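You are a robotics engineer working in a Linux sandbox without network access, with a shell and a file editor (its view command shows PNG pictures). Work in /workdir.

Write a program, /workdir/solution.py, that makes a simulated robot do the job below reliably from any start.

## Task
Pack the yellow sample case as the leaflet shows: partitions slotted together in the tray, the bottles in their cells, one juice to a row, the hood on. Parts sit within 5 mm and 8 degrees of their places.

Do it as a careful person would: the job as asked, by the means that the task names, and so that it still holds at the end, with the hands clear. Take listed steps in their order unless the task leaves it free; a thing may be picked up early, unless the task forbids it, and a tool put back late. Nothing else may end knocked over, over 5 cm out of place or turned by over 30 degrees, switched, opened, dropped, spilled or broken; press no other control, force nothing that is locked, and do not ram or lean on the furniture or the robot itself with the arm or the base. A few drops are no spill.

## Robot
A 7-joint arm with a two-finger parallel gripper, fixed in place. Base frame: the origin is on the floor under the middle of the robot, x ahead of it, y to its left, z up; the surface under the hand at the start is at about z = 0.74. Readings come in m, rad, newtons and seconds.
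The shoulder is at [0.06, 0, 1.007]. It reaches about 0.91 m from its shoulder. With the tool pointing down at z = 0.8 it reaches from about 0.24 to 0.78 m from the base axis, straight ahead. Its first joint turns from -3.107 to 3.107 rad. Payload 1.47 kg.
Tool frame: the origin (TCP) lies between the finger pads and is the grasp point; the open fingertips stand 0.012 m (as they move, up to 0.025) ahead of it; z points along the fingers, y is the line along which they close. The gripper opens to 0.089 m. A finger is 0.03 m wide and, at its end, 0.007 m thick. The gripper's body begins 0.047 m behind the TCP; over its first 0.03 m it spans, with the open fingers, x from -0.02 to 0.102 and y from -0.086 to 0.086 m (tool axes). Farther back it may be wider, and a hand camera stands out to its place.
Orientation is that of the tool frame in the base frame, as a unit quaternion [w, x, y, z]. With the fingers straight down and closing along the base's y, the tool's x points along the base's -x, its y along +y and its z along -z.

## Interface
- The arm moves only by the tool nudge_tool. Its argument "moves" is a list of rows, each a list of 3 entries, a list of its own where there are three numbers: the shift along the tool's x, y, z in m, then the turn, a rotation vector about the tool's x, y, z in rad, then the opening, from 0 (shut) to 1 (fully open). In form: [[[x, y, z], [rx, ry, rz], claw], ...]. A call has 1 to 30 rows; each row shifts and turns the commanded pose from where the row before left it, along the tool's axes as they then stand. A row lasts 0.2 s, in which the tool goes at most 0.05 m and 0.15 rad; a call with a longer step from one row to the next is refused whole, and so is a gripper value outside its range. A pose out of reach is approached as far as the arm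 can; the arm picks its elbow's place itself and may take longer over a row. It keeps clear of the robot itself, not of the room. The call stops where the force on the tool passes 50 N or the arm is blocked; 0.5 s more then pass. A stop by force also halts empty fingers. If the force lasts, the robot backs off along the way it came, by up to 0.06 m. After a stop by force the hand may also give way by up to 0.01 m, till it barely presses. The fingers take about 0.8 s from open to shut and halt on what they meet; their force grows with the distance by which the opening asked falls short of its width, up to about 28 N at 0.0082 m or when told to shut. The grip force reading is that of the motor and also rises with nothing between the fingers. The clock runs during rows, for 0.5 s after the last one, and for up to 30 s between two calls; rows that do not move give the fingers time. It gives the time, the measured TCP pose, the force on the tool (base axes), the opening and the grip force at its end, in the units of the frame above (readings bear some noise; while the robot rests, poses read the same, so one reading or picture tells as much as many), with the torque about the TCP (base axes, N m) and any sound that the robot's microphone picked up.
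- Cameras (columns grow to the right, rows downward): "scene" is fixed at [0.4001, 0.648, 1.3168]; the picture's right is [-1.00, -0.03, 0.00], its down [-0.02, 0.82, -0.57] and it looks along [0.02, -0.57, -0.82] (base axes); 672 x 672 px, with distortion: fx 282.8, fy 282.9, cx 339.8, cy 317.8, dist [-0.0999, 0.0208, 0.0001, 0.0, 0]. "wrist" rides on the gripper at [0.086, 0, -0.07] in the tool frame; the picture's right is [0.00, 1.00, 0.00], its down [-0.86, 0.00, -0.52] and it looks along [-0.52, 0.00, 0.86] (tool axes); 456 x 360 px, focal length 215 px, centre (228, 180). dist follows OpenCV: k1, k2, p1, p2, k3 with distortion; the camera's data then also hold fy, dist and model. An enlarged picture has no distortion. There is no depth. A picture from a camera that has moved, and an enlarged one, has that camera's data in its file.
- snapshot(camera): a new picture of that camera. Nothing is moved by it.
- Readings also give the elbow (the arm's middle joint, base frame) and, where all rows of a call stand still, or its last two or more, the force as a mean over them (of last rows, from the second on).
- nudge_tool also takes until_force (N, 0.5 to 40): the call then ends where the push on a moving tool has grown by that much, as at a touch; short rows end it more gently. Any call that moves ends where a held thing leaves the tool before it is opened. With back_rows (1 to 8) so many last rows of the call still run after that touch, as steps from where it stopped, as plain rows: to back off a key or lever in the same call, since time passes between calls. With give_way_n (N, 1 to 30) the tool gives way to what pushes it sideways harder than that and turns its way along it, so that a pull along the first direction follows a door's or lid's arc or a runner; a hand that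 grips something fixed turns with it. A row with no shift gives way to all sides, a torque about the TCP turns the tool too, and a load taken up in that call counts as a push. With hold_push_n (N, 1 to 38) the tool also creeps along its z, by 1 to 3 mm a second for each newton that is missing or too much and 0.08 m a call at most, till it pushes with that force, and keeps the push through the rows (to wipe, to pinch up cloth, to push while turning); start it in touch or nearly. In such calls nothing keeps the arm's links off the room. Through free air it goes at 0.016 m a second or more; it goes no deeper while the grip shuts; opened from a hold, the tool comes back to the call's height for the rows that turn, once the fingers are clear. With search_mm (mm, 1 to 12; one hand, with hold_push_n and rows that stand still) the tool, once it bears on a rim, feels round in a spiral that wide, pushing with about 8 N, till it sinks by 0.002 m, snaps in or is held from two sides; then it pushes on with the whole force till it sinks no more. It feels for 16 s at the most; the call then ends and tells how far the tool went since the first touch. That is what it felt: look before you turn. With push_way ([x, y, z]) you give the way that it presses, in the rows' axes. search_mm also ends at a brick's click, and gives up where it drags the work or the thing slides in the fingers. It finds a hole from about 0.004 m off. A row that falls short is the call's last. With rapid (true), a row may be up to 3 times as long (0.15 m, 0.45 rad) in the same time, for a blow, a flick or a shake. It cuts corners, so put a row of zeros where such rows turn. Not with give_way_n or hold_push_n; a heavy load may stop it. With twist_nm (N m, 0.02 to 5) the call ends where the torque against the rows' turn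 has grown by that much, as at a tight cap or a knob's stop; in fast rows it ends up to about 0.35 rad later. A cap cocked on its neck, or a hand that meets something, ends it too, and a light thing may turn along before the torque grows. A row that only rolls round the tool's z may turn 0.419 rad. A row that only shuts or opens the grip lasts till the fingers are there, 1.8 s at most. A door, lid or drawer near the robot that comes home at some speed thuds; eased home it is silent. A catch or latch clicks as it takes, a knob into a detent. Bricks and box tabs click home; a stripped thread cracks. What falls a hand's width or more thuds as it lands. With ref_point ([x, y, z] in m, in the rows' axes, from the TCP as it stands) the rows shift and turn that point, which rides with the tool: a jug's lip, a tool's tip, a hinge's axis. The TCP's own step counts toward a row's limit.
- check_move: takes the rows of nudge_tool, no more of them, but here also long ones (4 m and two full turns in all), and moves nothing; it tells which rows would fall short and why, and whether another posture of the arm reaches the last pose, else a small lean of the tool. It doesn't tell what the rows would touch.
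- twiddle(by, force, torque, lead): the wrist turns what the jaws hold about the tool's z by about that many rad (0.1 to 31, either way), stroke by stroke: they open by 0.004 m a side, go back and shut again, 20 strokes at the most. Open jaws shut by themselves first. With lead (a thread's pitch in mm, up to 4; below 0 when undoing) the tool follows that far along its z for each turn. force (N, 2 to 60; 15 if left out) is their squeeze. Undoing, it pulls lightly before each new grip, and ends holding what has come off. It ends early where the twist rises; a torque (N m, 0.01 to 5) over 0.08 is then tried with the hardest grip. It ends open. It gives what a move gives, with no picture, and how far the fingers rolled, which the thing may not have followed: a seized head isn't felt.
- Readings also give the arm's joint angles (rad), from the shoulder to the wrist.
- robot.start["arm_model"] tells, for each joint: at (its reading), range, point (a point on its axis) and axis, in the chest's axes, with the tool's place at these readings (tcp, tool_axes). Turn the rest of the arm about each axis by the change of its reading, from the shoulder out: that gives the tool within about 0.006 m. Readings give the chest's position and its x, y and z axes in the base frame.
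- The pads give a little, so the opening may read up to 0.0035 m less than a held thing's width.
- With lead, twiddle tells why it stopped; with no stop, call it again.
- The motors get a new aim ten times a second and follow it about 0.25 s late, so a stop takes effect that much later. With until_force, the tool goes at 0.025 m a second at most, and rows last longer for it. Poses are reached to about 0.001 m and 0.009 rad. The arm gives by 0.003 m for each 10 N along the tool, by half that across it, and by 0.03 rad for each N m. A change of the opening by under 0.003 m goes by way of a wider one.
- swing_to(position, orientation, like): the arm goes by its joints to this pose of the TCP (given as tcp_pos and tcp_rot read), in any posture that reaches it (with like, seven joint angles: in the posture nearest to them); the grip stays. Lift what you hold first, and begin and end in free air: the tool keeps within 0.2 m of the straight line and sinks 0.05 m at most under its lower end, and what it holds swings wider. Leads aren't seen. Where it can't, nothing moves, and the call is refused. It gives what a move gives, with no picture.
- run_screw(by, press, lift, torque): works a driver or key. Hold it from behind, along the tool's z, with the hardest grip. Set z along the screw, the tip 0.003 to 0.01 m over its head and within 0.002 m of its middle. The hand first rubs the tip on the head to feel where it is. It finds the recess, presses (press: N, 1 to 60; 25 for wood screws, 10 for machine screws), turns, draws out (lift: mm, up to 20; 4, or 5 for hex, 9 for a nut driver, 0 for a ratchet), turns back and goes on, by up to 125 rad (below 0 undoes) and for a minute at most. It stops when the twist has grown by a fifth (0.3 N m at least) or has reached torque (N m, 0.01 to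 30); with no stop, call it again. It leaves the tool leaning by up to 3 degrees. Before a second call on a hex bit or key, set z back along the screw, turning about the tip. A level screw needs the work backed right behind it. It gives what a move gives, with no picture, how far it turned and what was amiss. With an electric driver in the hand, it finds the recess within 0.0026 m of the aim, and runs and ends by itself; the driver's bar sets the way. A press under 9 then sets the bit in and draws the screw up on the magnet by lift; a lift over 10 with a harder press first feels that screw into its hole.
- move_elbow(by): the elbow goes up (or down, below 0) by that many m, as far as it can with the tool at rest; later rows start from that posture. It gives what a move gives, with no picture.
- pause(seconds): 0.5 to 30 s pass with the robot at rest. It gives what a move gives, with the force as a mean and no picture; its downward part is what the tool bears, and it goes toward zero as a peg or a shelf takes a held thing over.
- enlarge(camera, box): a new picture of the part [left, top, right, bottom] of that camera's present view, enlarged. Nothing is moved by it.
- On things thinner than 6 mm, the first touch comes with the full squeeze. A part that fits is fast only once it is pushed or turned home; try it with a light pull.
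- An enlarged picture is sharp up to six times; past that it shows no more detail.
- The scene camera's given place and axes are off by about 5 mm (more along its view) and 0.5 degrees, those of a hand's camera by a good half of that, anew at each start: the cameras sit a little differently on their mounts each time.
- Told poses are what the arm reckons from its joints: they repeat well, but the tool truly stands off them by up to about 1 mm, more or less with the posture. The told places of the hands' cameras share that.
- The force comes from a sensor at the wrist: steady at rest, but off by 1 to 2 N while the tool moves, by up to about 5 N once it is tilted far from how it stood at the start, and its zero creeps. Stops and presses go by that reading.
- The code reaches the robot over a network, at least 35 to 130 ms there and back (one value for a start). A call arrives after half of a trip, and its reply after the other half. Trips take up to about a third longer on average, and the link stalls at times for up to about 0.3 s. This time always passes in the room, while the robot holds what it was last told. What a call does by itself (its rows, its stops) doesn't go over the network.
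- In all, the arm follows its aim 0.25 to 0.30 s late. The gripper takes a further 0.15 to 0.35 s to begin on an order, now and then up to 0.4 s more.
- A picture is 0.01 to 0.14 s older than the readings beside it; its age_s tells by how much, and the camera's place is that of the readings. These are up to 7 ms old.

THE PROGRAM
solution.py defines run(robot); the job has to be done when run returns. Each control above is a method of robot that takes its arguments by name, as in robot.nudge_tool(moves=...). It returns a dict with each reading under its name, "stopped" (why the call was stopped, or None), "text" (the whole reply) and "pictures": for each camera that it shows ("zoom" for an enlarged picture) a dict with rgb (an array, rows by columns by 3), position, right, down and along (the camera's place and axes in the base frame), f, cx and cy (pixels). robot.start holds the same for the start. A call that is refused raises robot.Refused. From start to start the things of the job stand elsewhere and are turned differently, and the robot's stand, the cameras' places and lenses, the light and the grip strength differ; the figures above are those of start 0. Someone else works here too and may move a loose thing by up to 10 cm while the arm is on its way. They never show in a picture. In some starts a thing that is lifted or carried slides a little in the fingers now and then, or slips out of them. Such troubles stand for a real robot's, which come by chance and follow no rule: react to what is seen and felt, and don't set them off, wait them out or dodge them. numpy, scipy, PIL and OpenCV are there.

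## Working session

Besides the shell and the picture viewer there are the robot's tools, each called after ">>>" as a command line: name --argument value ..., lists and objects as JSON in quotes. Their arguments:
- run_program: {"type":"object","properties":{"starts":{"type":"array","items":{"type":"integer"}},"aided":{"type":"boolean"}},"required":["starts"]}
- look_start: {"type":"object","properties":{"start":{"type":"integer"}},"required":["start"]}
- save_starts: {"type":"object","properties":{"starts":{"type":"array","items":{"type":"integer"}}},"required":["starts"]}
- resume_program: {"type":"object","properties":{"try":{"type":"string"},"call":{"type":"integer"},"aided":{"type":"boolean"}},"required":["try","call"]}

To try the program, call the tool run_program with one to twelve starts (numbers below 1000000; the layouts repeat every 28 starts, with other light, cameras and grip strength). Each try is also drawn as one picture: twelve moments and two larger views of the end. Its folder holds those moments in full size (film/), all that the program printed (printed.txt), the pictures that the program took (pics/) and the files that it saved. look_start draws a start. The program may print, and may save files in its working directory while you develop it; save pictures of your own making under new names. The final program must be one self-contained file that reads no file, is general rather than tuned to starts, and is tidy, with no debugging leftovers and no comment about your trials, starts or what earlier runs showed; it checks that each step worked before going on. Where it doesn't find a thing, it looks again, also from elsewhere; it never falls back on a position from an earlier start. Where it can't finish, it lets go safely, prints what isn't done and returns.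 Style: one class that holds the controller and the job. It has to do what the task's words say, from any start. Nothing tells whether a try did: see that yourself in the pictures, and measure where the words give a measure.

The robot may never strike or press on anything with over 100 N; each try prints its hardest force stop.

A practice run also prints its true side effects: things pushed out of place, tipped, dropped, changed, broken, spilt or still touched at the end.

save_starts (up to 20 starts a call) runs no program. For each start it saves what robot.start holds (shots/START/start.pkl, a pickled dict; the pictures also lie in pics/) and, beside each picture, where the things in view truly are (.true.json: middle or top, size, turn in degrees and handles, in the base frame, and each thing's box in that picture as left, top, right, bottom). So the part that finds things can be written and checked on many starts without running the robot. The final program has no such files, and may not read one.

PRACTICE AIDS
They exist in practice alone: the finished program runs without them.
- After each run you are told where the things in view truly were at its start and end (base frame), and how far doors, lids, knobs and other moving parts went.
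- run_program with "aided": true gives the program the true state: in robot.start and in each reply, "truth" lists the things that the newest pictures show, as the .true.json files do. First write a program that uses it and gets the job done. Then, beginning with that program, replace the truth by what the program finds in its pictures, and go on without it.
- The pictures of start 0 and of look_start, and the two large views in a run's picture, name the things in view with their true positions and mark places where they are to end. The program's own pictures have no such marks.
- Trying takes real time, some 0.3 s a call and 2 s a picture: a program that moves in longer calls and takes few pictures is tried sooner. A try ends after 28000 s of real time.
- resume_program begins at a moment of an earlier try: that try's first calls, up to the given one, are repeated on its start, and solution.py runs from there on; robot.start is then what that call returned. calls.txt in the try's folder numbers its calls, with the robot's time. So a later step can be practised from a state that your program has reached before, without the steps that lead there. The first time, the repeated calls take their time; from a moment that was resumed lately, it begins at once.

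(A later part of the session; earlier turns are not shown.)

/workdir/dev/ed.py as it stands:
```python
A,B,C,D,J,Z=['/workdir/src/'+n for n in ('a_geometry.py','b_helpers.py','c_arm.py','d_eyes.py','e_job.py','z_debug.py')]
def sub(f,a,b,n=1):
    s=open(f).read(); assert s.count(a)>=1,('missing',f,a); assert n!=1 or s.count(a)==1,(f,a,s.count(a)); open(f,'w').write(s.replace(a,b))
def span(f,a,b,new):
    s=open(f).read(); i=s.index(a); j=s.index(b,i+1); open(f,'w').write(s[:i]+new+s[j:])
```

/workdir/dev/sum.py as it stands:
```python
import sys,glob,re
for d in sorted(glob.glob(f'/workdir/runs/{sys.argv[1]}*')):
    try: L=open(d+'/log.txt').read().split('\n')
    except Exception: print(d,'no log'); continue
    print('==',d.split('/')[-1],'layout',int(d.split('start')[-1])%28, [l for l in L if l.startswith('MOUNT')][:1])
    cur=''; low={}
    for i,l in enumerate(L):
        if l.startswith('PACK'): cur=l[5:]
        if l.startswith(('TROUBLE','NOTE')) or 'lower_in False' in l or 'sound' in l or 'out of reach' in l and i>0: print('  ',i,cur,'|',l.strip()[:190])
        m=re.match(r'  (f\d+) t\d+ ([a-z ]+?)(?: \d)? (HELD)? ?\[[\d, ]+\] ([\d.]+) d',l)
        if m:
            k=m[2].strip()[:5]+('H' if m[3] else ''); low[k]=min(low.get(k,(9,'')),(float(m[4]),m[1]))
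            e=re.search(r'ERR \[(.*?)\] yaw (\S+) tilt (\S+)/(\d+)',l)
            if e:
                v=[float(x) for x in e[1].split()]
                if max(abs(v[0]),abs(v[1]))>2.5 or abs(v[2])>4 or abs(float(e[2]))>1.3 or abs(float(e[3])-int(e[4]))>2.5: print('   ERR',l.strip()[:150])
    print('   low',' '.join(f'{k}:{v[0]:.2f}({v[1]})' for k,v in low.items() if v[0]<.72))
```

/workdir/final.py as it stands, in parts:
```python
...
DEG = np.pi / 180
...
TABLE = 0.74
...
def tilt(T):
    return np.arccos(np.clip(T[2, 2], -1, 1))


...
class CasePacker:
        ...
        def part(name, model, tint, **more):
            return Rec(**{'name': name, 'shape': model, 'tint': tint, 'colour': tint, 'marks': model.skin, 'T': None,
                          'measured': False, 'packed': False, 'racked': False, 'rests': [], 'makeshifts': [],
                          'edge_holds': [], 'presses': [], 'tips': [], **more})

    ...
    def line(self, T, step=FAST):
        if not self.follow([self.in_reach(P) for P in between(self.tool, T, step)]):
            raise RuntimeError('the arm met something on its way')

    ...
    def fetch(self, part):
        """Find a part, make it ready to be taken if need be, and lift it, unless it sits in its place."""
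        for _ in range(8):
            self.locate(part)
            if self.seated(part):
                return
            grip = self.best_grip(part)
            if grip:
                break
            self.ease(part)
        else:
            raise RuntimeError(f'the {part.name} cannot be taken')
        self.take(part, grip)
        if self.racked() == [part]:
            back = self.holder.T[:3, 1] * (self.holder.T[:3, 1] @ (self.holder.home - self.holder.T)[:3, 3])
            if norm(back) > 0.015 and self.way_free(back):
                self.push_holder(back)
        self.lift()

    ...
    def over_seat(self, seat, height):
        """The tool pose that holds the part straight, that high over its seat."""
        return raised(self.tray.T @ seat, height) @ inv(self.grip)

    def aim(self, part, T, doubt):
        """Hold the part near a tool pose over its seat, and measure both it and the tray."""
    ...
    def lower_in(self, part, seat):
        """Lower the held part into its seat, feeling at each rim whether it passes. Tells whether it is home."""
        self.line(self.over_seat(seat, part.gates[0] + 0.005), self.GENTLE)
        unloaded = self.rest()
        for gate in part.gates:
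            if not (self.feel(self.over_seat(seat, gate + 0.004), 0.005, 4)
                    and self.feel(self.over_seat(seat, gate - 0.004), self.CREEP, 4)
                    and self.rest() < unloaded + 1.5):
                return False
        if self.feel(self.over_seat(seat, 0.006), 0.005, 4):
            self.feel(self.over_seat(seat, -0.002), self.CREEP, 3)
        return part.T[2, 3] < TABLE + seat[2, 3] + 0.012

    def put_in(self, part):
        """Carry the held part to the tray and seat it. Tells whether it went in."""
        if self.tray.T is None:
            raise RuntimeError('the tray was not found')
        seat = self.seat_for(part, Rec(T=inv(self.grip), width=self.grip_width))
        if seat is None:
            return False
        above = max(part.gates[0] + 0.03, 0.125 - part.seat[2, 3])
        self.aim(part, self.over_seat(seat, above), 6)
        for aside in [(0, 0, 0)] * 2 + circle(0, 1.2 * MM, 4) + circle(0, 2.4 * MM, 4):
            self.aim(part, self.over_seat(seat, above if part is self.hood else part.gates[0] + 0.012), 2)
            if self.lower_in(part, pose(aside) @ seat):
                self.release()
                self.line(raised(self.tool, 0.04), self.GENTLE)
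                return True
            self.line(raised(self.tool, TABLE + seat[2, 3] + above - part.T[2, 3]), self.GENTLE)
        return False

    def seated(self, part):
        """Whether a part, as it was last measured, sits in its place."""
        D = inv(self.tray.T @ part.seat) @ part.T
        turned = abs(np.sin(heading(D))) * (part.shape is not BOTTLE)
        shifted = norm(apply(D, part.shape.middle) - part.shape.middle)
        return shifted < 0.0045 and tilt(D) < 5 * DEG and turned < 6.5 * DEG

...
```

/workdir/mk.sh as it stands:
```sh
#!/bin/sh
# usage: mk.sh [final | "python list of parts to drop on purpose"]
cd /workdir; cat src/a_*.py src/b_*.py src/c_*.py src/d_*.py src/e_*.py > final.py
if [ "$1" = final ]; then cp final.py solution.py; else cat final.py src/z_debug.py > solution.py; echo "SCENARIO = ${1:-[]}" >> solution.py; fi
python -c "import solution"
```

View /tmp/s.png

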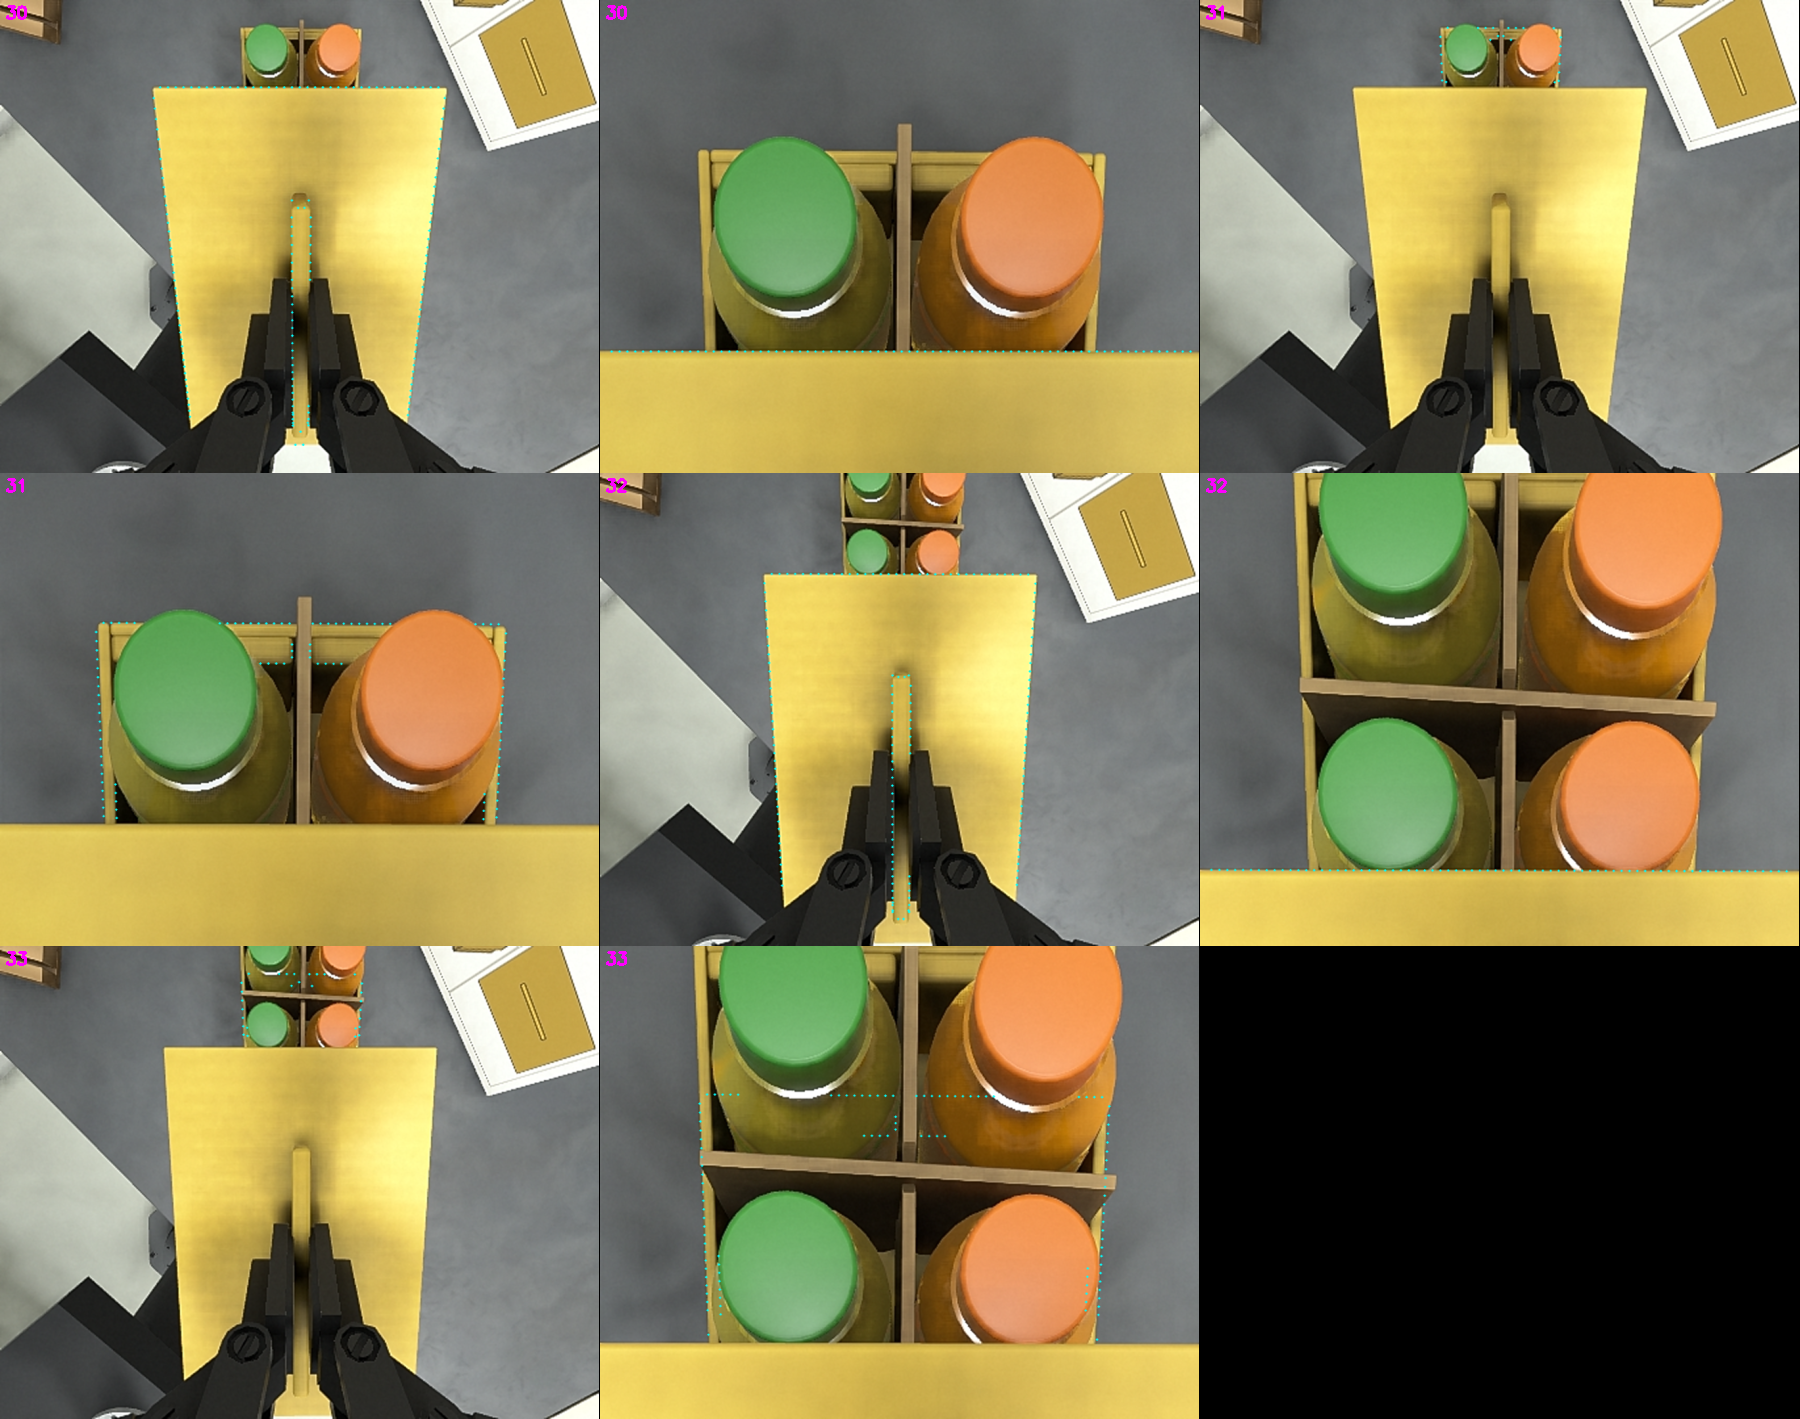

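```bash
cd /workdir && PYTHONPATH=dev python - <<'EOF'
from ed import *
sub(J, """        self.line(self.over_seat(seat, part.gates[0] + 0.005), self.GENTLE)
        unloaded""", """        for height in (part.T[2, 3] - TABLE - seat[2, 3], part.gates[0] + 0.005):
            self.line(self.over_seat(seat, height), self.GENTLE)
        unloaded""")
sub(J, "self.aim(part, self.over_seat(seat, above), 6)", "self.aim(part, self.over_seat(seat, above + 0.02 * (part is self.hood)), 6)")
sub(J, '''    def seated(self, part):
        """Whether a part, as it was last measured, sits in its place."""''', '''    def seated(self, part, margin=0.0):
        """Whether a part, as it was last measured, sits in its place, with that share of the tolerance to spare."""''')
sub(J, "return shifted < 0.0045 and tilt(D) < 5 * DEG and turned < 6.5 * DEG", "return max(shifted / 0.0045, tilt(D) / (5 * DEG), turned / (6.5 * DEG)) < 1 - margin")
sub(J, "            if self.seated(part):\n                return\n", "            if self.seated(part, margin=0.25):\n                return\n")
EOF
./mk.sh "['@hood']"
```

```text
(no output)
```

>>> resume_program --try "036_start303" --call 484 --aided true

```text
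start 303: the program ran to its end; ended at 794 s after 104 calls; force stops 0; side effects: none; picture: runs/041_start303/film.png
truly, at the start (base frame, m): shelf tray middle [0.568, 0.236, 0.765], turned 51.0 degrees; long partition middle [0.504, 0.541, 0.786], turned -53.0 degrees; short partition middle [0.428, 0.483, 0.786], turned -53.0 degrees; short partition middle [0.466, 0.512, 0.786], turned -53.0 degrees; orange juice bottle middle [0.473, 0.097, 0.796], turned -157.0 degrees; orange juice bottle middle [0.549, 0.39, 0.796], turned 130.0 degrees; orange juice bottle middle [0.651, 0.508, 0.796], turned 117.0 degrees; apple juice bottle middle [0.389, 0.08, 0.796], turned -110.0 degrees; apple juice bottle middle [0.631, 0.369, 0.796], turned 168.0 degrees; apple juice bottle middle [0.414, 0.264, 0.796], turned -96.0 degrees; case hood middle [0.55, -0.046, 0.805], turned 178.0 degrees; partition holder middle [0.465, 0.512, 0.752], turned -53.0 degrees
truly, at the end (base frame, m): shelf tray middle [0.568, 0.235, 0.765], turned 51.0 degrees; case hood middle [0.569, 0.236, 0.824], turned -130.0 degrees; leaflet middle [0.829, 0.295, 0.873], turned -97.0 degrees; partition holder middle [0.464, 0.511, 0.752], turned -53.0 degrees
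The case is packed.
```

```bash
cd /workdir && tail -1 solution.py && grep -n "margin=0.25\|def cleared\|in_doubt" src/*.py | cut -c1-140 && grep -v "^  f" runs/041_start303/log.txt | cut -c1-170 && grep "HELD\|tray" runs/041_start303/log.txt | grep "^  f" | tail -5 | cut -c1-150 && rm -rf old/src_v2d && cp -r src old/src_v2d
```

```text
SCENARIO = ['@hood']
src/c_arm.py:164:    def cleared(self, T):
src/d_eyes.py:401:        in_doubt = part.tint == 'brown' or (part is self.hood and self.mishaps)  # the hood looks alike on its side
src/d_eyes.py:402:        if part.racked or (self.stands(part) and not in_doubt):
src/e_job.py:297:            if self.seated(part, margin=0.25):
SURVEY e0 [0, 1, 2, 3, 4, 5] y89 y95 y48 b75 table 349 0.3
   tray [568, 237, 765] t0 h-130; holde [465, 512, 752] t0 h127; hood [502, 347, 806] t0 h-132
MOUNT [-2.5  0.8  2.7] [4.1 5.1 2.8]
PACK hood t685
NOTE stray e1 hood [492, 357, 794] t90 h-139 ERR [-0.3  0.3 -0.6] yaw 0.0 tilt 90.2/90 f17
NOTE  grasp hood slant 63 roll -0.03 stretch 0.533 w 15.1 F 27.7 z 802.3 [0.3 0.2 4.1] q [ 0.6  0.9 -0.3  1.6 -0.8  1.3  0.8]
  lower_in True left -1.7 [ 0.  -0.3 -0.7]
  f6 t701 tray  [10, 11] 0.83 d [-0.4 -0.3  0. ] [ 0.  0. -0.] ERR [-1.  -0.6  0. ] yaw -0.3 tilt 0.0/0
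  f18 t769 hood HELD [16, 17] 0.92 d [-2.   0.4 -3.5] [-0.1  0.5 -0.2] ERR [ 0.5  0.6 -2.3] yaw -0.1 tilt 0.8/1
  f19 t769 tray  [16, 17] 0.85 d [-0.5  0.2  0. ] [ 0.   0.  -0.1] ERR [-0.9 -0.2  0. ] yaw -0.2 tilt 0.0/0
  f20 t772 hood HELD [18, 19] 0.93 d [-0.  0. -0.] [0. 0. 0.] ERR [-1.   0.6 -1.9] yaw -0.4 tilt 0.3/0
  f21 t772 tray  [18, 19] 0.87 d [0.2 0.  0. ] [ 0.   0.  -0.3] ERR [-0.7 -0.2  0. ] yaw -0.4 tilt 0.0/0
```

```bash
cd /workdir && ./mk.sh "['hood','hood','hood']"
```

```text
(no output)
```

>>> run_program --starts '[328,329,330,331,332,333,334,335,336,337]' --aided true

```text
start 328: the program ran to its end; ended at 935 s after 675 calls; force stops 0; side effects: jc hood on the floor; picture: runs/042_start328/film.png
truly, at the start (base frame, m): shelf tray middle [0.253, 0.65, 0.765], turned -52.0 degrees; long partition middle [0.121, 0.641, 0.786], turned -35.0 degrees; short partition middle [0.067, 0.562, 0.786], turned -35.0 degrees; short partition middle [0.094, 0.601, 0.786], turned -35.0 degrees; orange juice bottle middle [0.024, 0.484, 0.796], turned 99.0 degrees; orange juice bottle middle [0.324, 0.347, 0.796], turned -110.0 degrees; orange juice bottle middle [0.285, 0.454, 0.796], turned -36.0 degrees; apple juice bottle middle [0.139, 0.423, 0.796], turned 6.0 degrees; apple juice bottle middle [0.35, 0.25, 0.796], turned 147.0 degrees; apple juice bottle middle [0.443, 0.409, 0.796], turned 117.0 degrees; case hood middle [0.66, 0.225, 0.805], turned 133.0 degrees; partition holder middle [0.093, 0.6, 0.752], turned -35.0 degrees
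truly, at the end (base frame, m): shelf tray middle [0.253, 0.65, 0.765], turned -52.0 degrees; long partition middle [0.253, 0.65, 0.783], turned -52.0 degrees; short partition middle [0.238, 0.669, 0.783], turned -145.0 degrees; short partition middle [0.268, 0.63, 0.783], turned -137.0 degrees; orange juice bottle middle [0.272, 0.665, 0.799], turned 77.0 degrees; orange juice bottle middle [0.301, 0.627, 0.799], turned -94.0 degrees; orange juice bottle middle [0.242, 0.702, 0.799], turned -25.0 degrees; apple juice bottle middle [0.233, 0.635, 0.799], turned 2.0 degrees; apple juice bottle middle [0.204, 0.673, 0.799], turned -63.0 degrees; apple juice bottle middle [0.265, 0.596, 0.799], turned 141.0 degrees; case hood middle [-0.094, 0.288, 0.092], turned 153.0 degrees; partition holder middle [0.093, 0.6, 0.752], turned -34.0 degrees
test drop; looking again
test drop; looking again
test drop; looking again
the hood or the tray was not found; looking again
the hood or the tray was not found; looking again
the hood is not where it seemed to be; looking again
the hood is not where it seemed to be; looking again
the hood or the tray was not found; looking again
stop too many troubles

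start 329: the program ran to its end; ended at 684 s after 489 calls; force stops 0; side effects: none; picture: runs/042_start329/film.png
truly, at the start (base frame, m): shelf tray middle [0.533, 0.139, 0.765], turned -180.0 degrees; long partition middle [0.605, 0.425, 0.786], turned -118.0 degrees; short partition middle [0.521, 0.47, 0.786], turned -118.0 degrees; short partition middle [0.563, 0.448, 0.786], turned -118.0 degrees; orange juice bottle middle [0.455, 0.602, 0.796], turned -75.0 degrees; orange juice bottle middle [0.518, 0.329, 0.796], turned -24.0 degrees; orange juice bottle middle [0.539, 0.562, 0.796], turned 69.0 degrees; apple juice bottle middle [0.677, 0.071, 0.796], turned -36.0 degrees; apple juice bottle middle [0.661, 0.256, 0.796], turned 31.0 degrees; apple juice bottle middle [0.442, 0.036, 0.796], turned -50.0 degrees; case hood middle [0.591, -0.114, 0.805], turned -64.0 degrees
truly, at the end (base frame, m): shelf tray middle [0.533, 0.139, 0.765], turned -180.0 degrees; case hood middle [0.532, 0.14, 0.824], turned 0.0 degrees; leaflet middle [0.888, 0.172, 0.873], turned -79.0 degrees; partition holder middle [0.561, 0.449, 0.752], turned -118.0 degrees
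test drop; looking again
test drop; looking again
The case is packed.

start 330: the program ran to its end; ended at 431 s after 295 calls; force stops 0; side effects: none; picture: runs/042_start330/film.png
truly, at the start (base frame, m): shelf tray middle [0.207, 0.586, 0.765], turned 53.0 degrees; long partition middle [0.093, 0.732, 0.786], turned -58.0 degrees; short partition middle [0.011, 0.68, 0.786], turned -58.0 degrees; short partition middle [0.052, 0.706, 0.786], turned -58.0 degrees; orange juice bottle middle [0.382, 0.613, 0.796], turned -128.0 degrees; orange juice bottle middle [0.178, 0.748, 0.796], turned -68.0 degrees; orange juice bottle middle [0.447, 0.482, 0.796], turned 133.0 degrees; apple juice bottle middle [0.277, 0.406, 0.796], turned -166.0 degrees; apple juice bottle middle [0.363, 0.458, 0.796], turned -61.0 degrees; apple juice bottle middle [0.401, 0.535, 0.796], turned 171.0 degrees; case hood middle [0.563, 0.342, 0.805], turned -81.0 degrees
truly, at the end (base frame, m): shelf tray middle [0.207, 0.586, 0.765], turned 53.0 degrees; long partition middle [0.093, 0.732, 0.786], turned -58.0 degrees; short partition middle [0.011, 0.68, 0.786], turned -58.0 degrees; short partition middle [0.052, 0.706, 0.786], turned -58.0 degrees; orange juice bottle middle [0.382, 0.613, 0.796], turned -128.0 degrees; orange juice bottle middle [0.178, 0.748, 0.796], turned -68.0 degrees; orange juice bottle middle [0.447, 0.482, 0.796], turned 133.0 degrees; apple juice bottle middle [0.277, 0.406, 0.796], turned -166.0 degrees; apple juice bottle middle [0.363, 0.458, 0.796], turned -61.0 degrees; apple juice bottle middle [0.401, 0.535, 0.796], turned 171.0 degrees; case hood middle [0.563, 0.342, 0.805], turned -81.0 degrees; partition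 holder middle [0.051, 0.705, 0.752], turned -58.0 degrees
the long partition is not in its slot; looking again
the long partition is not where it seemed to be; looking again
the long partition is not where it seemed to be; looking again
the long partition is not where it seemed to be; looking again
the long partition or the tray was not found; looking again
the long partition is not where it seemed to be; looking again
the long partition is not where it seemed to be; looking again
the long partition or the tray was not found; looking again
stop too many troubles

start 331: the program ran to its end; ended at 776 s after 577 calls; force stops 0; side effects: none; picture: runs/042_start331/film.png
truly, at the start (base frame, m): shelf tray middle [0.568, 0.236, 0.765], turned 51.0 degrees; long partition middle [0.504, 0.541, 0.786], turned -53.0 degrees; short partition middle [0.428, 0.483, 0.786], turned -53.0 degrees; short partition middle [0.466, 0.512, 0.786], turned -53.0 degrees; orange juice bottle middle [0.473, 0.097, 0.796], turned -157.0 degrees; orange juice bottle middle [0.549, 0.39, 0.796], turned 130.0 degrees; orange juice bottle middle [0.651, 0.508, 0.796], turned 117.0 degrees; apple juice bottle middle [0.389, 0.08, 0.796], turned -110.0 degrees; apple juice bottle middle [0.631, 0.369, 0.796], turned 168.0 degrees; apple juice bottle middle [0.414, 0.264, 0.796], turned -96.0 degrees; case hood middle [0.55, -0.046, 0.805], turned 178.0 degrees
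truly, at the end (base frame, m): shelf tray middle [0.569, 0.236, 0.765], turned 51.0 degrees; case hood middle [0.569, 0.237, 0.824], turned -129.0 degrees; leaflet middle [0.829, 0.295, 0.873], turned -97.0 degrees; partition holder middle [0.465, 0.511, 0.752], turned -53.0 degrees
test drop; looking again
test drop; looking again
test drop; looking again
The case is packed.

start 332: the program ran to its end; ended at 1078 s after 765 calls; force stops 0; side effects: none; picture: runs/042_start332/film.png
truly, at the start (base frame, m): shelf tray middle [0.327, 0.339, 0.765], turned 46.0 degrees; long partition middle [0.201, 0.466, 0.786], turned -45.0 degrees; short partition middle [0.133, 0.399, 0.786], turned -45.0 degrees; short partition middle [0.167, 0.432, 0.786], turned -45.0 degrees; orange juice bottle middle [0.394, 0.448, 0.796], turned 105.0 degrees; orange juice bottle middle [0.466, 0.312, 0.796], turned 98.0 degrees; orange juice bottle middle [0.324, 0.616, 0.796], turned -119.0 degrees; apple juice bottle middle [0.344, 0.187, 0.796], turned 109.0 degrees; apple juice bottle middle [0.438, 0.106, 0.796], turned 11.0 degrees; apple juice bottle middle [0.416, 0.249, 0.796], turned 38.0 degrees; case hood middle [0.689, 0.089, 0.805], turned -88.0 degrees; partition holder middle [0.166, 0.431, 0.752], turned -45.0 degrees
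truly, at the end (base frame, m): shelf tray middle [0.328, 0.338, 0.765], turned 46.0 degrees; case hood middle [0.327, 0.339, 0.824], turned -134.0 degrees; partition holder middle [0.165, 0.431, 0.752], turned -45.0 degrees; leaflet middle [0.61, 0.502, 0.873], turned -50.0 degrees
truly, parts that move: pump button slides from 0 (shut) to 4 (open) mm: -0 at the start, -0 to -0 on the way, -0 at the end
the apple bottle 2 slipped out of the fingers; looking again
the apple bottle 3 slipped out of the fingers; looking again
test drop; looking again
test drop; looking again
test drop; looking again
The case is packed.

start 333: the program ran to its end; ended at 1135 s after 797 calls; force stops 0; side effects: none; picture: runs/042_start333/film.png
truly, at the start (base frame, m): shelf tray middle [0.485, 0.177, 0.765], turned 146.0 degrees; long partition middle [0.626, 0.535, 0.786], turned -81.0 degrees; short partition middle [0.531, 0.52, 0.786], turned -81.0 degrees; short partition middle [0.579, 0.528, 0.786], turned -81.0 degrees; orange juice bottle middle [0.456, 0.541, 0.796], turned 177.0 degrees; orange juice bottle middle [0.619, 0.351, 0.796], turned -92.0 degrees; orange juice bottle middle [0.451, 0.349, 0.796], turned 120.0 degrees; apple juice bottle middle [0.659, 0.1, 0.796], turned 163.0 degrees; apple juice bottle middle [0.517, 0.035, 0.796], turned -103.0 degrees; apple juice bottle middle [0.39, 0.002, 0.796], turned -42.0 degrees; case hood middle [0.546, -0.1, 0.805], turned -99.0 degrees
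truly, at the end (base frame, m): shelf tray middle [0.485, 0.177, 0.765], turned 146.0 degrees; long partition middle [0.485, 0.177, 0.783], turned 146.0 degrees; short partition middle [0.505, 0.163, 0.783], turned -120.0 degrees; short partition middle [0.465, 0.19, 0.783], turned -125.0 degrees; orange juice bottle middle [0.511, 0.13, 0.799], turned 133.0 degrees; orange juice bottle middle [0.432, 0.184, 0.799], turned -99.0 degrees; orange juice bottle middle [0.472, 0.156, 0.799], turned 99.0 degrees; apple juice bottle middle [0.458, 0.223, 0.799], turned -177.0 degrees; apple juice bottle middle [0.537, 0.17, 0.799], turned -88.0 degrees; apple juice bottle middle [0.498, 0.197, 0.799], turned -19.0 degrees; case hood middle [0.564, 0.286, 0.794], turned -33.0 degrees
test drop; looking again
test drop; looking again
test drop; looking again
there is no room to work in; looking again
there is no room to work in; looking again
there is no room to work in; looking again
there is no room to work in; looking again
there is no room to work in; looking again
stop too many troubles

start 334: the program ran to its end; ended at 1177 s after 804 calls; force stops 0; side effects: none; picture: runs/042_start334/film.png
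truly, at the start (base frame, m): shelf tray middle [0.387, 0.506, 0.765], turned 113.0 degrees; long partition middle [0.155, 0.72, 0.786], turned -50.0 degrees; short partition middle [0.081, 0.658, 0.786], turned -50.0 degrees; short partition middle [0.118, 0.689, 0.786], turned -50.0 degrees; orange juice bottle middle [0.431, 0.351, 0.796], turned -15.0 degrees; orange juice bottle middle [0.167, 0.437, 0.796], turned 44.0 degrees; orange juice bottle middle [0.268, 0.615, 0.796], turned 93.0 degrees; apple juice bottle middle [0.381, 0.273, 0.796], turned -146.0 degrees; apple juice bottle middle [0.229, 0.377, 0.796], turned -125.0 degrees; apple juice bottle middle [0.274, 0.442, 0.796], turned 48.0 degrees; case hood middle [0.519, 0.086, 0.805], turned -30.0 degrees
truly, at the end (base frame, m): case hood middle [0.387, 0.507, 0.824], turned 113.0 degrees; leaflet middle [0.547, 0.667, 0.873], turned -36.0 degrees; partition holder middle [0.118, 0.689, 0.752], turned -50.0 degrees
truly, parts that move: pump button slides from 0 (shut) to 4 (open) mm: -0 at the start, -0 to -0 on the way, -0 at the end
test drop; looking again
test drop; looking again
the arm fell short of a pose; looking again
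the arm fell short of a pose; looking again
the hood is not where it seemed to be; looking again
the arm met something on its way; looking again
test drop; looking again
the tray is not where it was; looking again
The case is packed.

start 335: the program ran to its end; ended at 1137 s after 740 calls; force stops 0; side effects: jc hood on the floor; picture: runs/042_start335/film.png
truly, at the start (base frame, m): shelf tray middle [0.318, 0.623, 0.765], turned -67.0 degrees; long partition middle [0.097, 0.711, 0.786], turned -51.0 degrees; short partition middle [0.022, 0.651, 0.786], turned -51.0 degrees; short partition middle [0.06, 0.681, 0.786], turned -51.0 degrees; orange juice bottle middle [0.1, 0.527, 0.796], turned -132.0 degrees; orange juice bottle middle [0.168, 0.498, 0.796], turned -142.0 degrees; orange juice bottle middle [0.222, 0.46, 0.796], turned 56.0 degrees; apple juice bottle middle [0.381, 0.461, 0.796], turned -128.0 degrees; apple juice bottle middle [0.356, 0.251, 0.796], turned -64.0 degrees; apple juice bottle middle [0.465, 0.187, 0.796], turned 38.0 degrees; case hood middle [0.521, 0.404, 0.805], turned -149.0 degrees
truly, at the end (base frame, m): shelf tray middle [0.317, 0.623, 0.765], turned -67.0 degrees; long partition middle [0.317, 0.623, 0.783], turned -68.0 degrees; short partition middle [0.308, 0.646, 0.783], turned -157.0 degrees; short partition middle [0.326, 0.601, 0.783], turned -157.0 degrees; orange juice bottle middle [0.341, 0.633, 0.799], turned -39.0 degrees; orange juice bottle middle [0.321, 0.676, 0.799], turned -174.0 degrees; orange juice bottle middle [0.358, 0.587, 0.799], turned 48.0 degrees; apple juice bottle middle [0.312, 0.57, 0.799], turned -117.0 degrees; apple juice bottle middle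 [0.295, 0.613, 0.799], turned -35.0 degrees; apple juice bottle middle [0.277, 0.658, 0.799], turned -27.0 degrees; case hood middle [-0.178, 0.434, 0.057], turned -117.0 degrees
test drop; looking again
test drop; looking again
test drop; looking again
the hood is not where it seemed to be; looking again
the hood is not where it seemed to be; looking again
the hood is not where it seemed to be; looking again
the hood is not where it seemed to be; looking again
the hood is not where it seemed to be; looking again
stop too many troubles

start 336: the program ran to its end; ended at 1102 s after 819 calls; force stops 0; side effects: none; picture: runs/042_start336/film.png
truly, at the start (base frame, m): shelf tray middle [0.403, 0.342, 0.765], turned 60.0 degrees; long partition middle [0.467, 0.562, 0.786], turned -73.0 degrees; short partition middle [0.375, 0.533, 0.786], turned -73.0 degrees; short partition middle [0.421, 0.548, 0.786], turned -73.0 degrees; orange juice bottle middle [0.642, 0.581, 0.796], turned 164.0 degrees; orange juice bottle middle [0.582, 0.263, 0.796], turned 8.0 degrees; orange juice bottle middle [0.542, 0.524, 0.796], turned -170.0 degrees; apple juice bottle middle [0.399, 0.082, 0.796], turned -124.0 degrees; apple juice bottle middle [0.59, 0.13, 0.796], turned -64.0 degrees; apple juice bottle middle [0.511, 0.11, 0.796], turned 177.0 degrees; case hood middle [0.498, -0.127, 0.805], turned 78.0 degrees; partition holder middle [0.419, 0.547, 0.752], turned -73.0 degrees
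truly, at the end (base frame, m): shelf tray middle [0.402, 0.343, 0.765], turned 60.0 degrees; long partition middle [0.402, 0.342, 0.783], turned -120.0 degrees; short partition middle [0.414, 0.363, 0.783], turned 148.0 degrees; short partition middle [0.39, 0.322, 0.783], turned 151.0 degrees; orange juice bottle middle [0.399, 0.289, 0.799], turned 159.0 degrees; orange juice bottle middle [0.423, 0.331, 0.799], turned 23.0 degrees; orange juice bottle middle [0.446, 0.375, 0.799], turned -171.0 degrees; apple juice bottle middle [0.381, 0.355, 0.799], turned -89.0 degrees; apple juice bottle middle [0.405, 0.396, 0.799], turned -28.0 degrees; apple juice bottle middle [0.357, 0.313, 0.799], turned -150.0 degrees; case hood middle [0.553, 0.02, 0.794], turned -11.0 degrees
test drop; looking again
the hood slipped out of the fingers; looking again
the fingers missed the hood; looking again
the fingers met something beside the hood; looking again
the fingers missed the hood; looking again
the fingers missed the hood; looking again
the fingers missed the hood; looking again
the fingers met something beside the hood; looking again
stop too many troubles

start 337: the program ran to its end; ended at 1012 s after 726 calls; force stops 0; side effects: none; picture: runs/042_start337/film.png
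truly, at the start (base frame, m): shelf tray middle [0.353, 0.504, 0.765], turned -52.0 degrees; long partition middle [0.173, 0.758, 0.786], turned -43.0 degrees; short partition middle [0.108, 0.687, 0.786], turned -43.0 degrees; short partition middle [0.14, 0.722, 0.786], turned -43.0 degrees; orange juice bottle middle [0.475, 0.371, 0.796], turned 122.0 degrees; orange juice bottle middle [0.201, 0.486, 0.796], turned 94.0 degrees; orange juice bottle middle [0.106, 0.553, 0.796], turned -49.0 degrees; apple juice bottle middle [0.325, 0.377, 0.796], turned 63.0 degrees; apple juice bottle middle [0.181, 0.569, 0.796], turned 26.0 degrees; apple juice bottle middle [0.309, 0.671, 0.796], turned -132.0 degrees; case hood middle [0.598, 0.271, 0.805], turned -4.0 degrees; leaflet middle [0.525, 0.7, 0.873], turned -45.0 degrees
truly, at the end (base frame, m): case hood middle [0.352, 0.504, 0.824], turned -52.0 degrees; leaflet middle [0.525, 0.7, 0.873], turned -45.0 degrees
truly, parts that move: pump button slides from 0 (shut) to 4 (open) mm: -0 at the start, -0 to -0 on the way, -0 at the end
test drop; looking again
the hood slipped out of the fingers; looking again
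test drop; looking again
test drop; looking again
The case is packed.
```

```bash
cd /workdir && head -32 runs/042_start330/log.txt | cut -c1-230
```

```text
SURVEY e0 [0, 1, 2, 3, 4, 5] y94 y88 y93 b67 g59 g17 g57 g17 g56 g0 o81 o32 o79 o32 o72 o32 table 398 45.7
   tray [203, 590, 765] t0 h-127; holde [47, 708, 752] t0 h126; orang [446, 480, 796] t0 h24; orang [377, 616, 796] t0 h-52; orang [169, 750, 796] t0 h-62; apple [361, 458, 796] t0 h-67; apple [396, 535, 796] t0 h25; apple [269, 4
  f0 t50 tray  [6, 7, 8, 9] 0.99 d [1.9 4.3 0. ] [0.  0.  0.4] ERR [ 1.  -1.6  0. ] yaw 0.5 tilt 0.0/0
  f1 t50 tray  [6, 7, 8, 9] 0.99 d [0. 0. 0.] [0. 0. 0.] ERR [ 1.  -1.6  0. ] yaw 0.5 tilt 0.0/0
  f2 t50 tray  [6] 1.00 d [ 0.1 -0.1  0. ] [0. 0. 0.] ERR [ 1.1 -1.6  0. ] yaw 0.5 tilt 0.0/0
  f3 t50 tray  [7] 1.00 d [-0.2  0.1  0. ] [0. 0. 0.] ERR [ 0.9 -1.5  0. ] yaw 0.5 tilt 0.0/0
  f4 t50 tray  [8] 1.00 d [-0. -0.  0.] [0. 0. 0.] ERR [ 0.9 -1.5  0. ] yaw 0.5 tilt 0.0/0
  f5 t50 tray  [9] 0.98 d [0.2 0.1 0. ] [0. 0. 0.] ERR [ 1.1 -1.4  0. ] yaw 0.5 tilt 0.0/0
MOUNT [ 4.2 -0.3  1.3] [ 2.9 -1.7 -2.4]
PACK long partition t50
  f6 t59 holder  [10, 11] 0.85 d [-3.5 -0.4  0. ] [ 0.   0.  -3.1] ERR [0.8 1.3 0. ] yaw 0.5 tilt 0.0/0
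  f7 t59 short partition 1  [10, 11] 0.85 d [-0.2  0.  -0.2] [ 2.2  0.  -0.3] ERR [ 0.3  1.1 -0.3] yaw 0.2 tilt 2.2/2
  f8 t59 short partition 2  [10, 11] 0.29 d [-16.6   0.2  -0.2] [ 2.2 -0.  -0.2] ERR [-16.1 -46.8   1.6] yaw 0.3 tilt 2.2/2
  f9 t59 long partition  [10, 11] 0.35 d [17.   1.4  0.1] [ 3.2 -0.  -0.2] ERR [17.2 98.3 -5.4] yaw 0.3 tilt 3.2/2
TROUBLE t59 the long partition is not in its slot ['fetch', 'locate', 'locate_in_rack']
SURVEY e1 [12, 13, 14, 15, 16, 17] y94 y85 y93 b90 g60 g15 g59 g15 g58 g15 o88 o37 o86 o37 o78 o37 S11 table 399 45.5
   tray [203, 588, 765] t0 h-127; holde [46, 706, 752] t0 h122; long  [82, 676, 827] t78 h58; orang [450, 483, 796] t0 h-98; orang [379, 618, 796] t0 h29; orang [171, 749, 796] t0 h176; apple [398, 532, 796] t0 h-119; apple [273, 
PACK long partition t84
  f10 t111 long partition  [18, 19, 20] 0.32 d [-0. -0.  0.] [-0.  0. -0.] ERR [-60.5 -34.4   5.4] yaw -63.7 tilt 78.5/2
NOTE stray e2 long partition [82, 676, 827] t78 h58 ERR [-60.5 -34.4   5.4] yaw -63.7 tilt 78.5/2 f10
TROUBLE t111 the long partition is not where it seemed to be ['fetch', 'locate', 'locate_stray', 'locate_stray']
SURVEY e3 [21, 22, 23, 24, 25, 26] y90 y90 y90 b83 g59 g14 g57 g11 g56 g0 o85 o32 o82 o31 o73 o30 S10 table 399 45.4
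   tray [205, 586, 765] t0 h-126; holde [51, 705, 752] t0 h123; long  [55, 683, 819] t82 h147; orang [450, 481, 796] t0 h-77; orang [380, 617, 796] t0 h117; orang [172, 747, 796] t0 h63; apple [398, 533, 796] t0 h-56; apple [364, 
PACK long partition t145
  f11 t172 long partition  [27, 28, 29] 0.27 d [-0.  0. -0.] [ 0.  0. -0.] ERR [-24.3  -6.3  65.6] yaw 24.6 tilt 81.6/2
NOTE stray e4 long partition [55, 683, 819] t82 h147 ERR [-24.3  -6.3  65.6] yaw 24.6 tilt 81.6/2 f11
TROUBLE t172 the long partition is not where it seemed to be ['fetch', 'locate', 'locate_stray', 'locate_stray']
SURVEY e5 [30, 31, 32, 33, 34, 35] y92 y87 y91 b84 g61 g20 g60 g20 g59 g0 o84 o34 o82 o34 o76 o35 S9 table 399 45.5
   tray [205, 586, 765] t0 h-126; holde [49, 705, 752] t0 h122; long  [55, 683, 813] t121 h-32; orang [450, 484, 796] t0 h-71; orang [380, 618, 796] t0 h-103; orang [171, 750, 796] t0 h-4; apple [396, 535, 796] t0 h162; apple [275
PACK long partition t204
  f12 t231 long partition  [36, 37, 38] 0.38 d [0. 0. 0.] [-0.  0. -0.] ERR [ 10.6  19.9 -63.7] yaw 26.2 tilt 121.0/2
NOTE stray e6 long partition [55, 683, 813] t121 h-32 ERR [ 10.6  19.9 -63.7] yaw 26.2 tilt 121.0/2 f12
```

```bash
cd /workdir && python dev/sum.py 042 | grep -v "test drop" | cut -c1-175 | grep -v "^   ERR" | awk '/==/{s=($2 ~ /33[346]/)} s'
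```

```text
== 042_start333 layout 25 ['MOUNT [ 2.1  4.1 -2.3] [ 0.2 -3.3 -2.4]']
   14 long partition t48 | NOTE ease e1 long partition t60
   17 long partition t48 | NOTE set_down orange bottle 1 [527.2 402.4 740. ] tilt 0 slant 0
   23 long partition t48 | NOTE ease e2 long partition t101
   162 hood t602 | NOTE stray e4 hood [437, -69, 798] t148 h-27 ERR [-0.3  0.  -0.8] yaw 0.0 tilt 148.3/148 f109
   163 hood t602 | NOTE ease e5 hood t641
   165 hood t602 | NOTE set_down hood [ 452.8 -250.3  794. ] tilt 90 slant 45
   168 hood t602 | NOTE stray e6 hood [412, -301, 794] t90 h-39 ERR [-0.4  0.3 -0.3] yaw 0.0 tilt 90.2/90 f110
   169 hood t602 | NOTE  grasp hood slant 72 roll 0.17 stretch 0.507 w 13.3 F 28.1 z 798.9 [-1.5  2.3  7. ] q [ 2.  -1.1 -2.2  1.7  0.2  1.3 -0.6]
   186 hood t757 | NOTE stray e8 hood [490, 40, 803] t0 h-38 ERR [-0.5 -0.1 -1.6] yaw -0.2 tilt 0.3/0 f121
   194 hood t847 | NOTE stray e10 hood [564, 286, 794] t88 h-33 ERR [-0.3  0.2 -0.3] yaw 0.0 tilt 87.6/90 f122
   195 hood t847 | NOTE ease e11 hood t871
   196 hood t847 | TROUBLE t871 there is no room to work in ['fetch', 'ease', 'ease', 'make_room', 'move_bottle_from']
   201 hood t905 | NOTE stray e13 hood [563, 286, 794] t90 h-32 ERR [-0.7 -0.4 -0.4] yaw 0.0 tilt 90.0/90 f123
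   202 hood t905 | NOTE ease e14 hood t930
   203 hood t905 | TROUBLE t930 there is no room to work in ['fetch', 'ease', 'ease', 'make_room', 'move_bottle_from']
   208 hood t963 | NOTE stray e16 hood [563, 286, 795] t90 h-33 ERR [-0.4 -0.5 -0.5] yaw 0.0 tilt 90.0/90 f124
   209 hood t963 | NOTE ease e17 hood t987
   210 hood t963 | TROUBLE t987 there is no room to work in ['fetch', 'ease', 'ease', 'make_room', 'move_bottle_from']
   215 hood t1022 | NOTE stray e19 hood [563, 286, 794] t90 h-33 ERR [-0.6 -0.4 -0.5] yaw 0.0 tilt 90.1/90 f125
   216 hood t1022 | NOTE ease e20 hood t1045
   217 hood t1022 | TROUBLE t1045 there is no room to work in ['fetch', 'ease', 'ease', 'make_room', 'move_bottle_from']
   222 hood t1078 | NOTE stray e22 hood [563, 286, 794] t88 h-33 ERR [-0.3  0.1 -0.6] yaw 0.0 tilt 87.8/90 f126
   223 hood t1078 | NOTE ease e23 hood t1102
   224 hood t1078 | TROUBLE t1102 there is no room to work in ['fetch', 'ease', 'ease', 'make_room', 'move_bottle_from']
   low short:0.62(f113)
== 042_start334 layout 26 ['MOUNT [-2.6  1.   3.5] [-0.9  7.3  4.7]']
   141 hood t546 | NOTE stray e2 hood [495, 238, 803] t0 h-3 ERR [ 0.1  0.3 -1.7] yaw 0.4 tilt 0.4/0 f96
   148 hood t637 | TROUBLE t653 the arm fell short of a pose ['check_packed', 'look_round', 'look_at', 'go', 'line', 'follow']
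   153 hood t679 | NOTE stray e5 hood [431, 567, 806] t0 h-137 ERR [ 23.  -55.9 -48.5] yaw 0.0 tilt 0.0/78 f97
   154 hood t679 | TROUBLE t704 the hood is not where it seemed to be ['fetch', 'locate', 'locate_stray', 'locate_stray']
   159 hood t745 | NOTE stray e7 hood [485, 541, 854] t77 h95 ERR [-0.2  0.1 -0.6] yaw 0.0 tilt 77.4/78 f98
   160 hood t745 | NOTE ease e8 hood t770
   162 hood t745 | TROUBLE t787 the arm met something on its way ['fetch', 'ease', 'ease', 'take', 'go', 'travel', 'rise', 'line']
   177 hood t813 | NOTE stray e10 hood [527, 468, 794] t88 h112 ERR [-0.1 -0.2 -0.7] yaw 0.0 tilt 87.7/90 f109
   178 hood t813 | NOTE ease e11 hood t855
   179 hood t813 | NOTE  grasp hood slant 47 roll -0.31 stretch 0.351 w 2.6 F 24.8 z 813.4 [-0.5 -0.1  0.6] q [-0.3  0.4  0.3  2.2 -2.2  0.4  2.3]
   180 hood t813 | NOTE set_down hood [611.6 304.4 794. ] tilt 90 slant 45
   183 hood t813 | NOTE stray e12 hood [638, 246, 794] t90 h-156 ERR [-0.9 -0.3 -0. ] yaw 0.0 tilt 90.2/90 f110
   184 hood t813 | NOTE  grasp hood slant 71 roll 0.03 stretch 0.609 w 12.9 F 28.1 z 799.7 [-0.7  0.4  4.3] q [-0.8  1.3  0.8  1.1  0.4  1.4 -0.5]
   201 hood t972 | NOTE stray e14 hood [659, 282, 794] t88 h-131 ERR [ 0.   0.1 -1.6] yaw 0.0 tilt 88.3/90 f121
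   202 hood t972 | NOTE  grasp hood slant 62 roll 0.17 stretch 0.599 w 15.8 F 27.5 z 805.4 [-0.4 -0.4  4.6] q [ 0.4  1.1 -0.   1.1 -1.   1.5  0.5]
   205 hood t972 | TROUBLE t1049 the tray is not where it was ['put_in', 'put_in', 'aim', 'confirm']
   206 hood t972 | NOTE set_down hood [212.8 429.2 740. ] tilt 0 slant 14
   222 hood t1085 | NOTE stray e16 hood [214, 429, 803] t0 h-110 ERR [-0.5  0.6 -1.7] yaw 0.4 tilt 0.2/0 f134
   low tray:0.00(f123) short:0.70(f77) hood:0.25(f97)
== 042_start336 layout 0 ['MOUNT [-1.5 -0.6  0.3] [-3.3  1.9  0.8]']
   71 orange bottle 3 t286 | NOTE  grasp orange bottle 3 slant 30 roll 0.00 stretch 0.628 w 30.0 F 27.3 z 853.1 [-0.4  0.2 -0.2] q [-0.1  1.1  0.1  0.9 -0.2  0.6  0.1]
   141 hood t520 | NOTE stray e2 hood [367, -78, 795] t90 h-105 ERR [-0.1  0.5 -1. ] yaw 0.0 tilt 90.1/90 f96
   142 hood t520 | NOTE ease e3 hood t559
   143 hood t520 | NOTE  grasp hood slant 45 roll 0.21 stretch 0.507 w 3.0 F 25.3 z 788.2 [-0.2  0.1  0.1] q [ 0.4  0.7 -0.4  1.8  0.1  1.5 -0.2]
   144 hood t520 | NOTE set_down hood [ 526.3 -270.   794. ] tilt 90 slant 45
   146 hood t520 | TROUBLE t592 the hood slipped out of the fingers ['fetch', 'ease', 'ease', 'set_down', 'set_down', 'go', 'travel', 'follow', 'send']
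   161 hood t613 | NOTE stray e5 hood [406, 342, 814] t4 h-119 ERR [-210.5 -285.1   -5.1] yaw 0.0 tilt 4.2/90 f107
   163 hood t613 | TROUBLE t670 the fingers missed the hood ['fetch', 'take', 'grasp', 'grasp']
   178 hood t695 | NOTE stray e7 hood [406, 343, 813] t5 h-119 ERR [-212.7 -285.    -6.7] yaw 0.0 tilt 4.8/90 f118
   180 hood t695 | TROUBLE t747 the fingers met something beside the hood ['fetch', 'take']
   195 hood t773 | NOTE stray e9 hood [403, 344, 785] t174 h-118 ERR [-213.5  283.3   43.2] yaw 0.0 tilt 174.1/90 f129
   196 hood t773 | NOTE ease e10 hood t810
   197 hood t773 | NOTE  grasp hood slant 39 roll -1.31 stretch 0.467 w 24.8 F 0.2 z 852.1 [-0.3  1.3  0.5] q [ 0.1  0.5  0.1  1.9 -0.9  1.   2.1]
   198 hood t773 | TROUBLE t832 the fingers missed the hood ['fetch', 'ease', 'ease', 'take', 'grasp', 'grasp']
   213 hood t860 | NOTE stray e12 hood [405, 341, 815] t4 h-119 ERR [-209.8 -285.8   -2.6] yaw 0.0 tilt 3.8/90 f140
   215 hood t860 | TROUBLE t915 the fingers missed the hood ['fetch', 'take', 'grasp', 'grasp']
   230 hood t942 | NOTE stray e14 hood [405, 342, 814] t4 h-119 ERR [-209.  -286.3   -7.2] yaw 0.0 tilt 4.5/90 f151
   232 hood t942 | TROUBLE t998 the fingers missed the hood ['fetch', 'take', 'grasp', 'grasp']
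   247 hood t1023 | NOTE stray e16 hood [403, 343, 814] t8 h-117 ERR [-218.9 -280.1  -27.8] yaw 0.0 tilt 8.5/90 f162
   249 hood t1023 | TROUBLE t1077 the fingers met something beside the hood ['fetch', 'take']
   low tray:0.69(f141) short:0.69(f144) appleH:0.56(f55)
```

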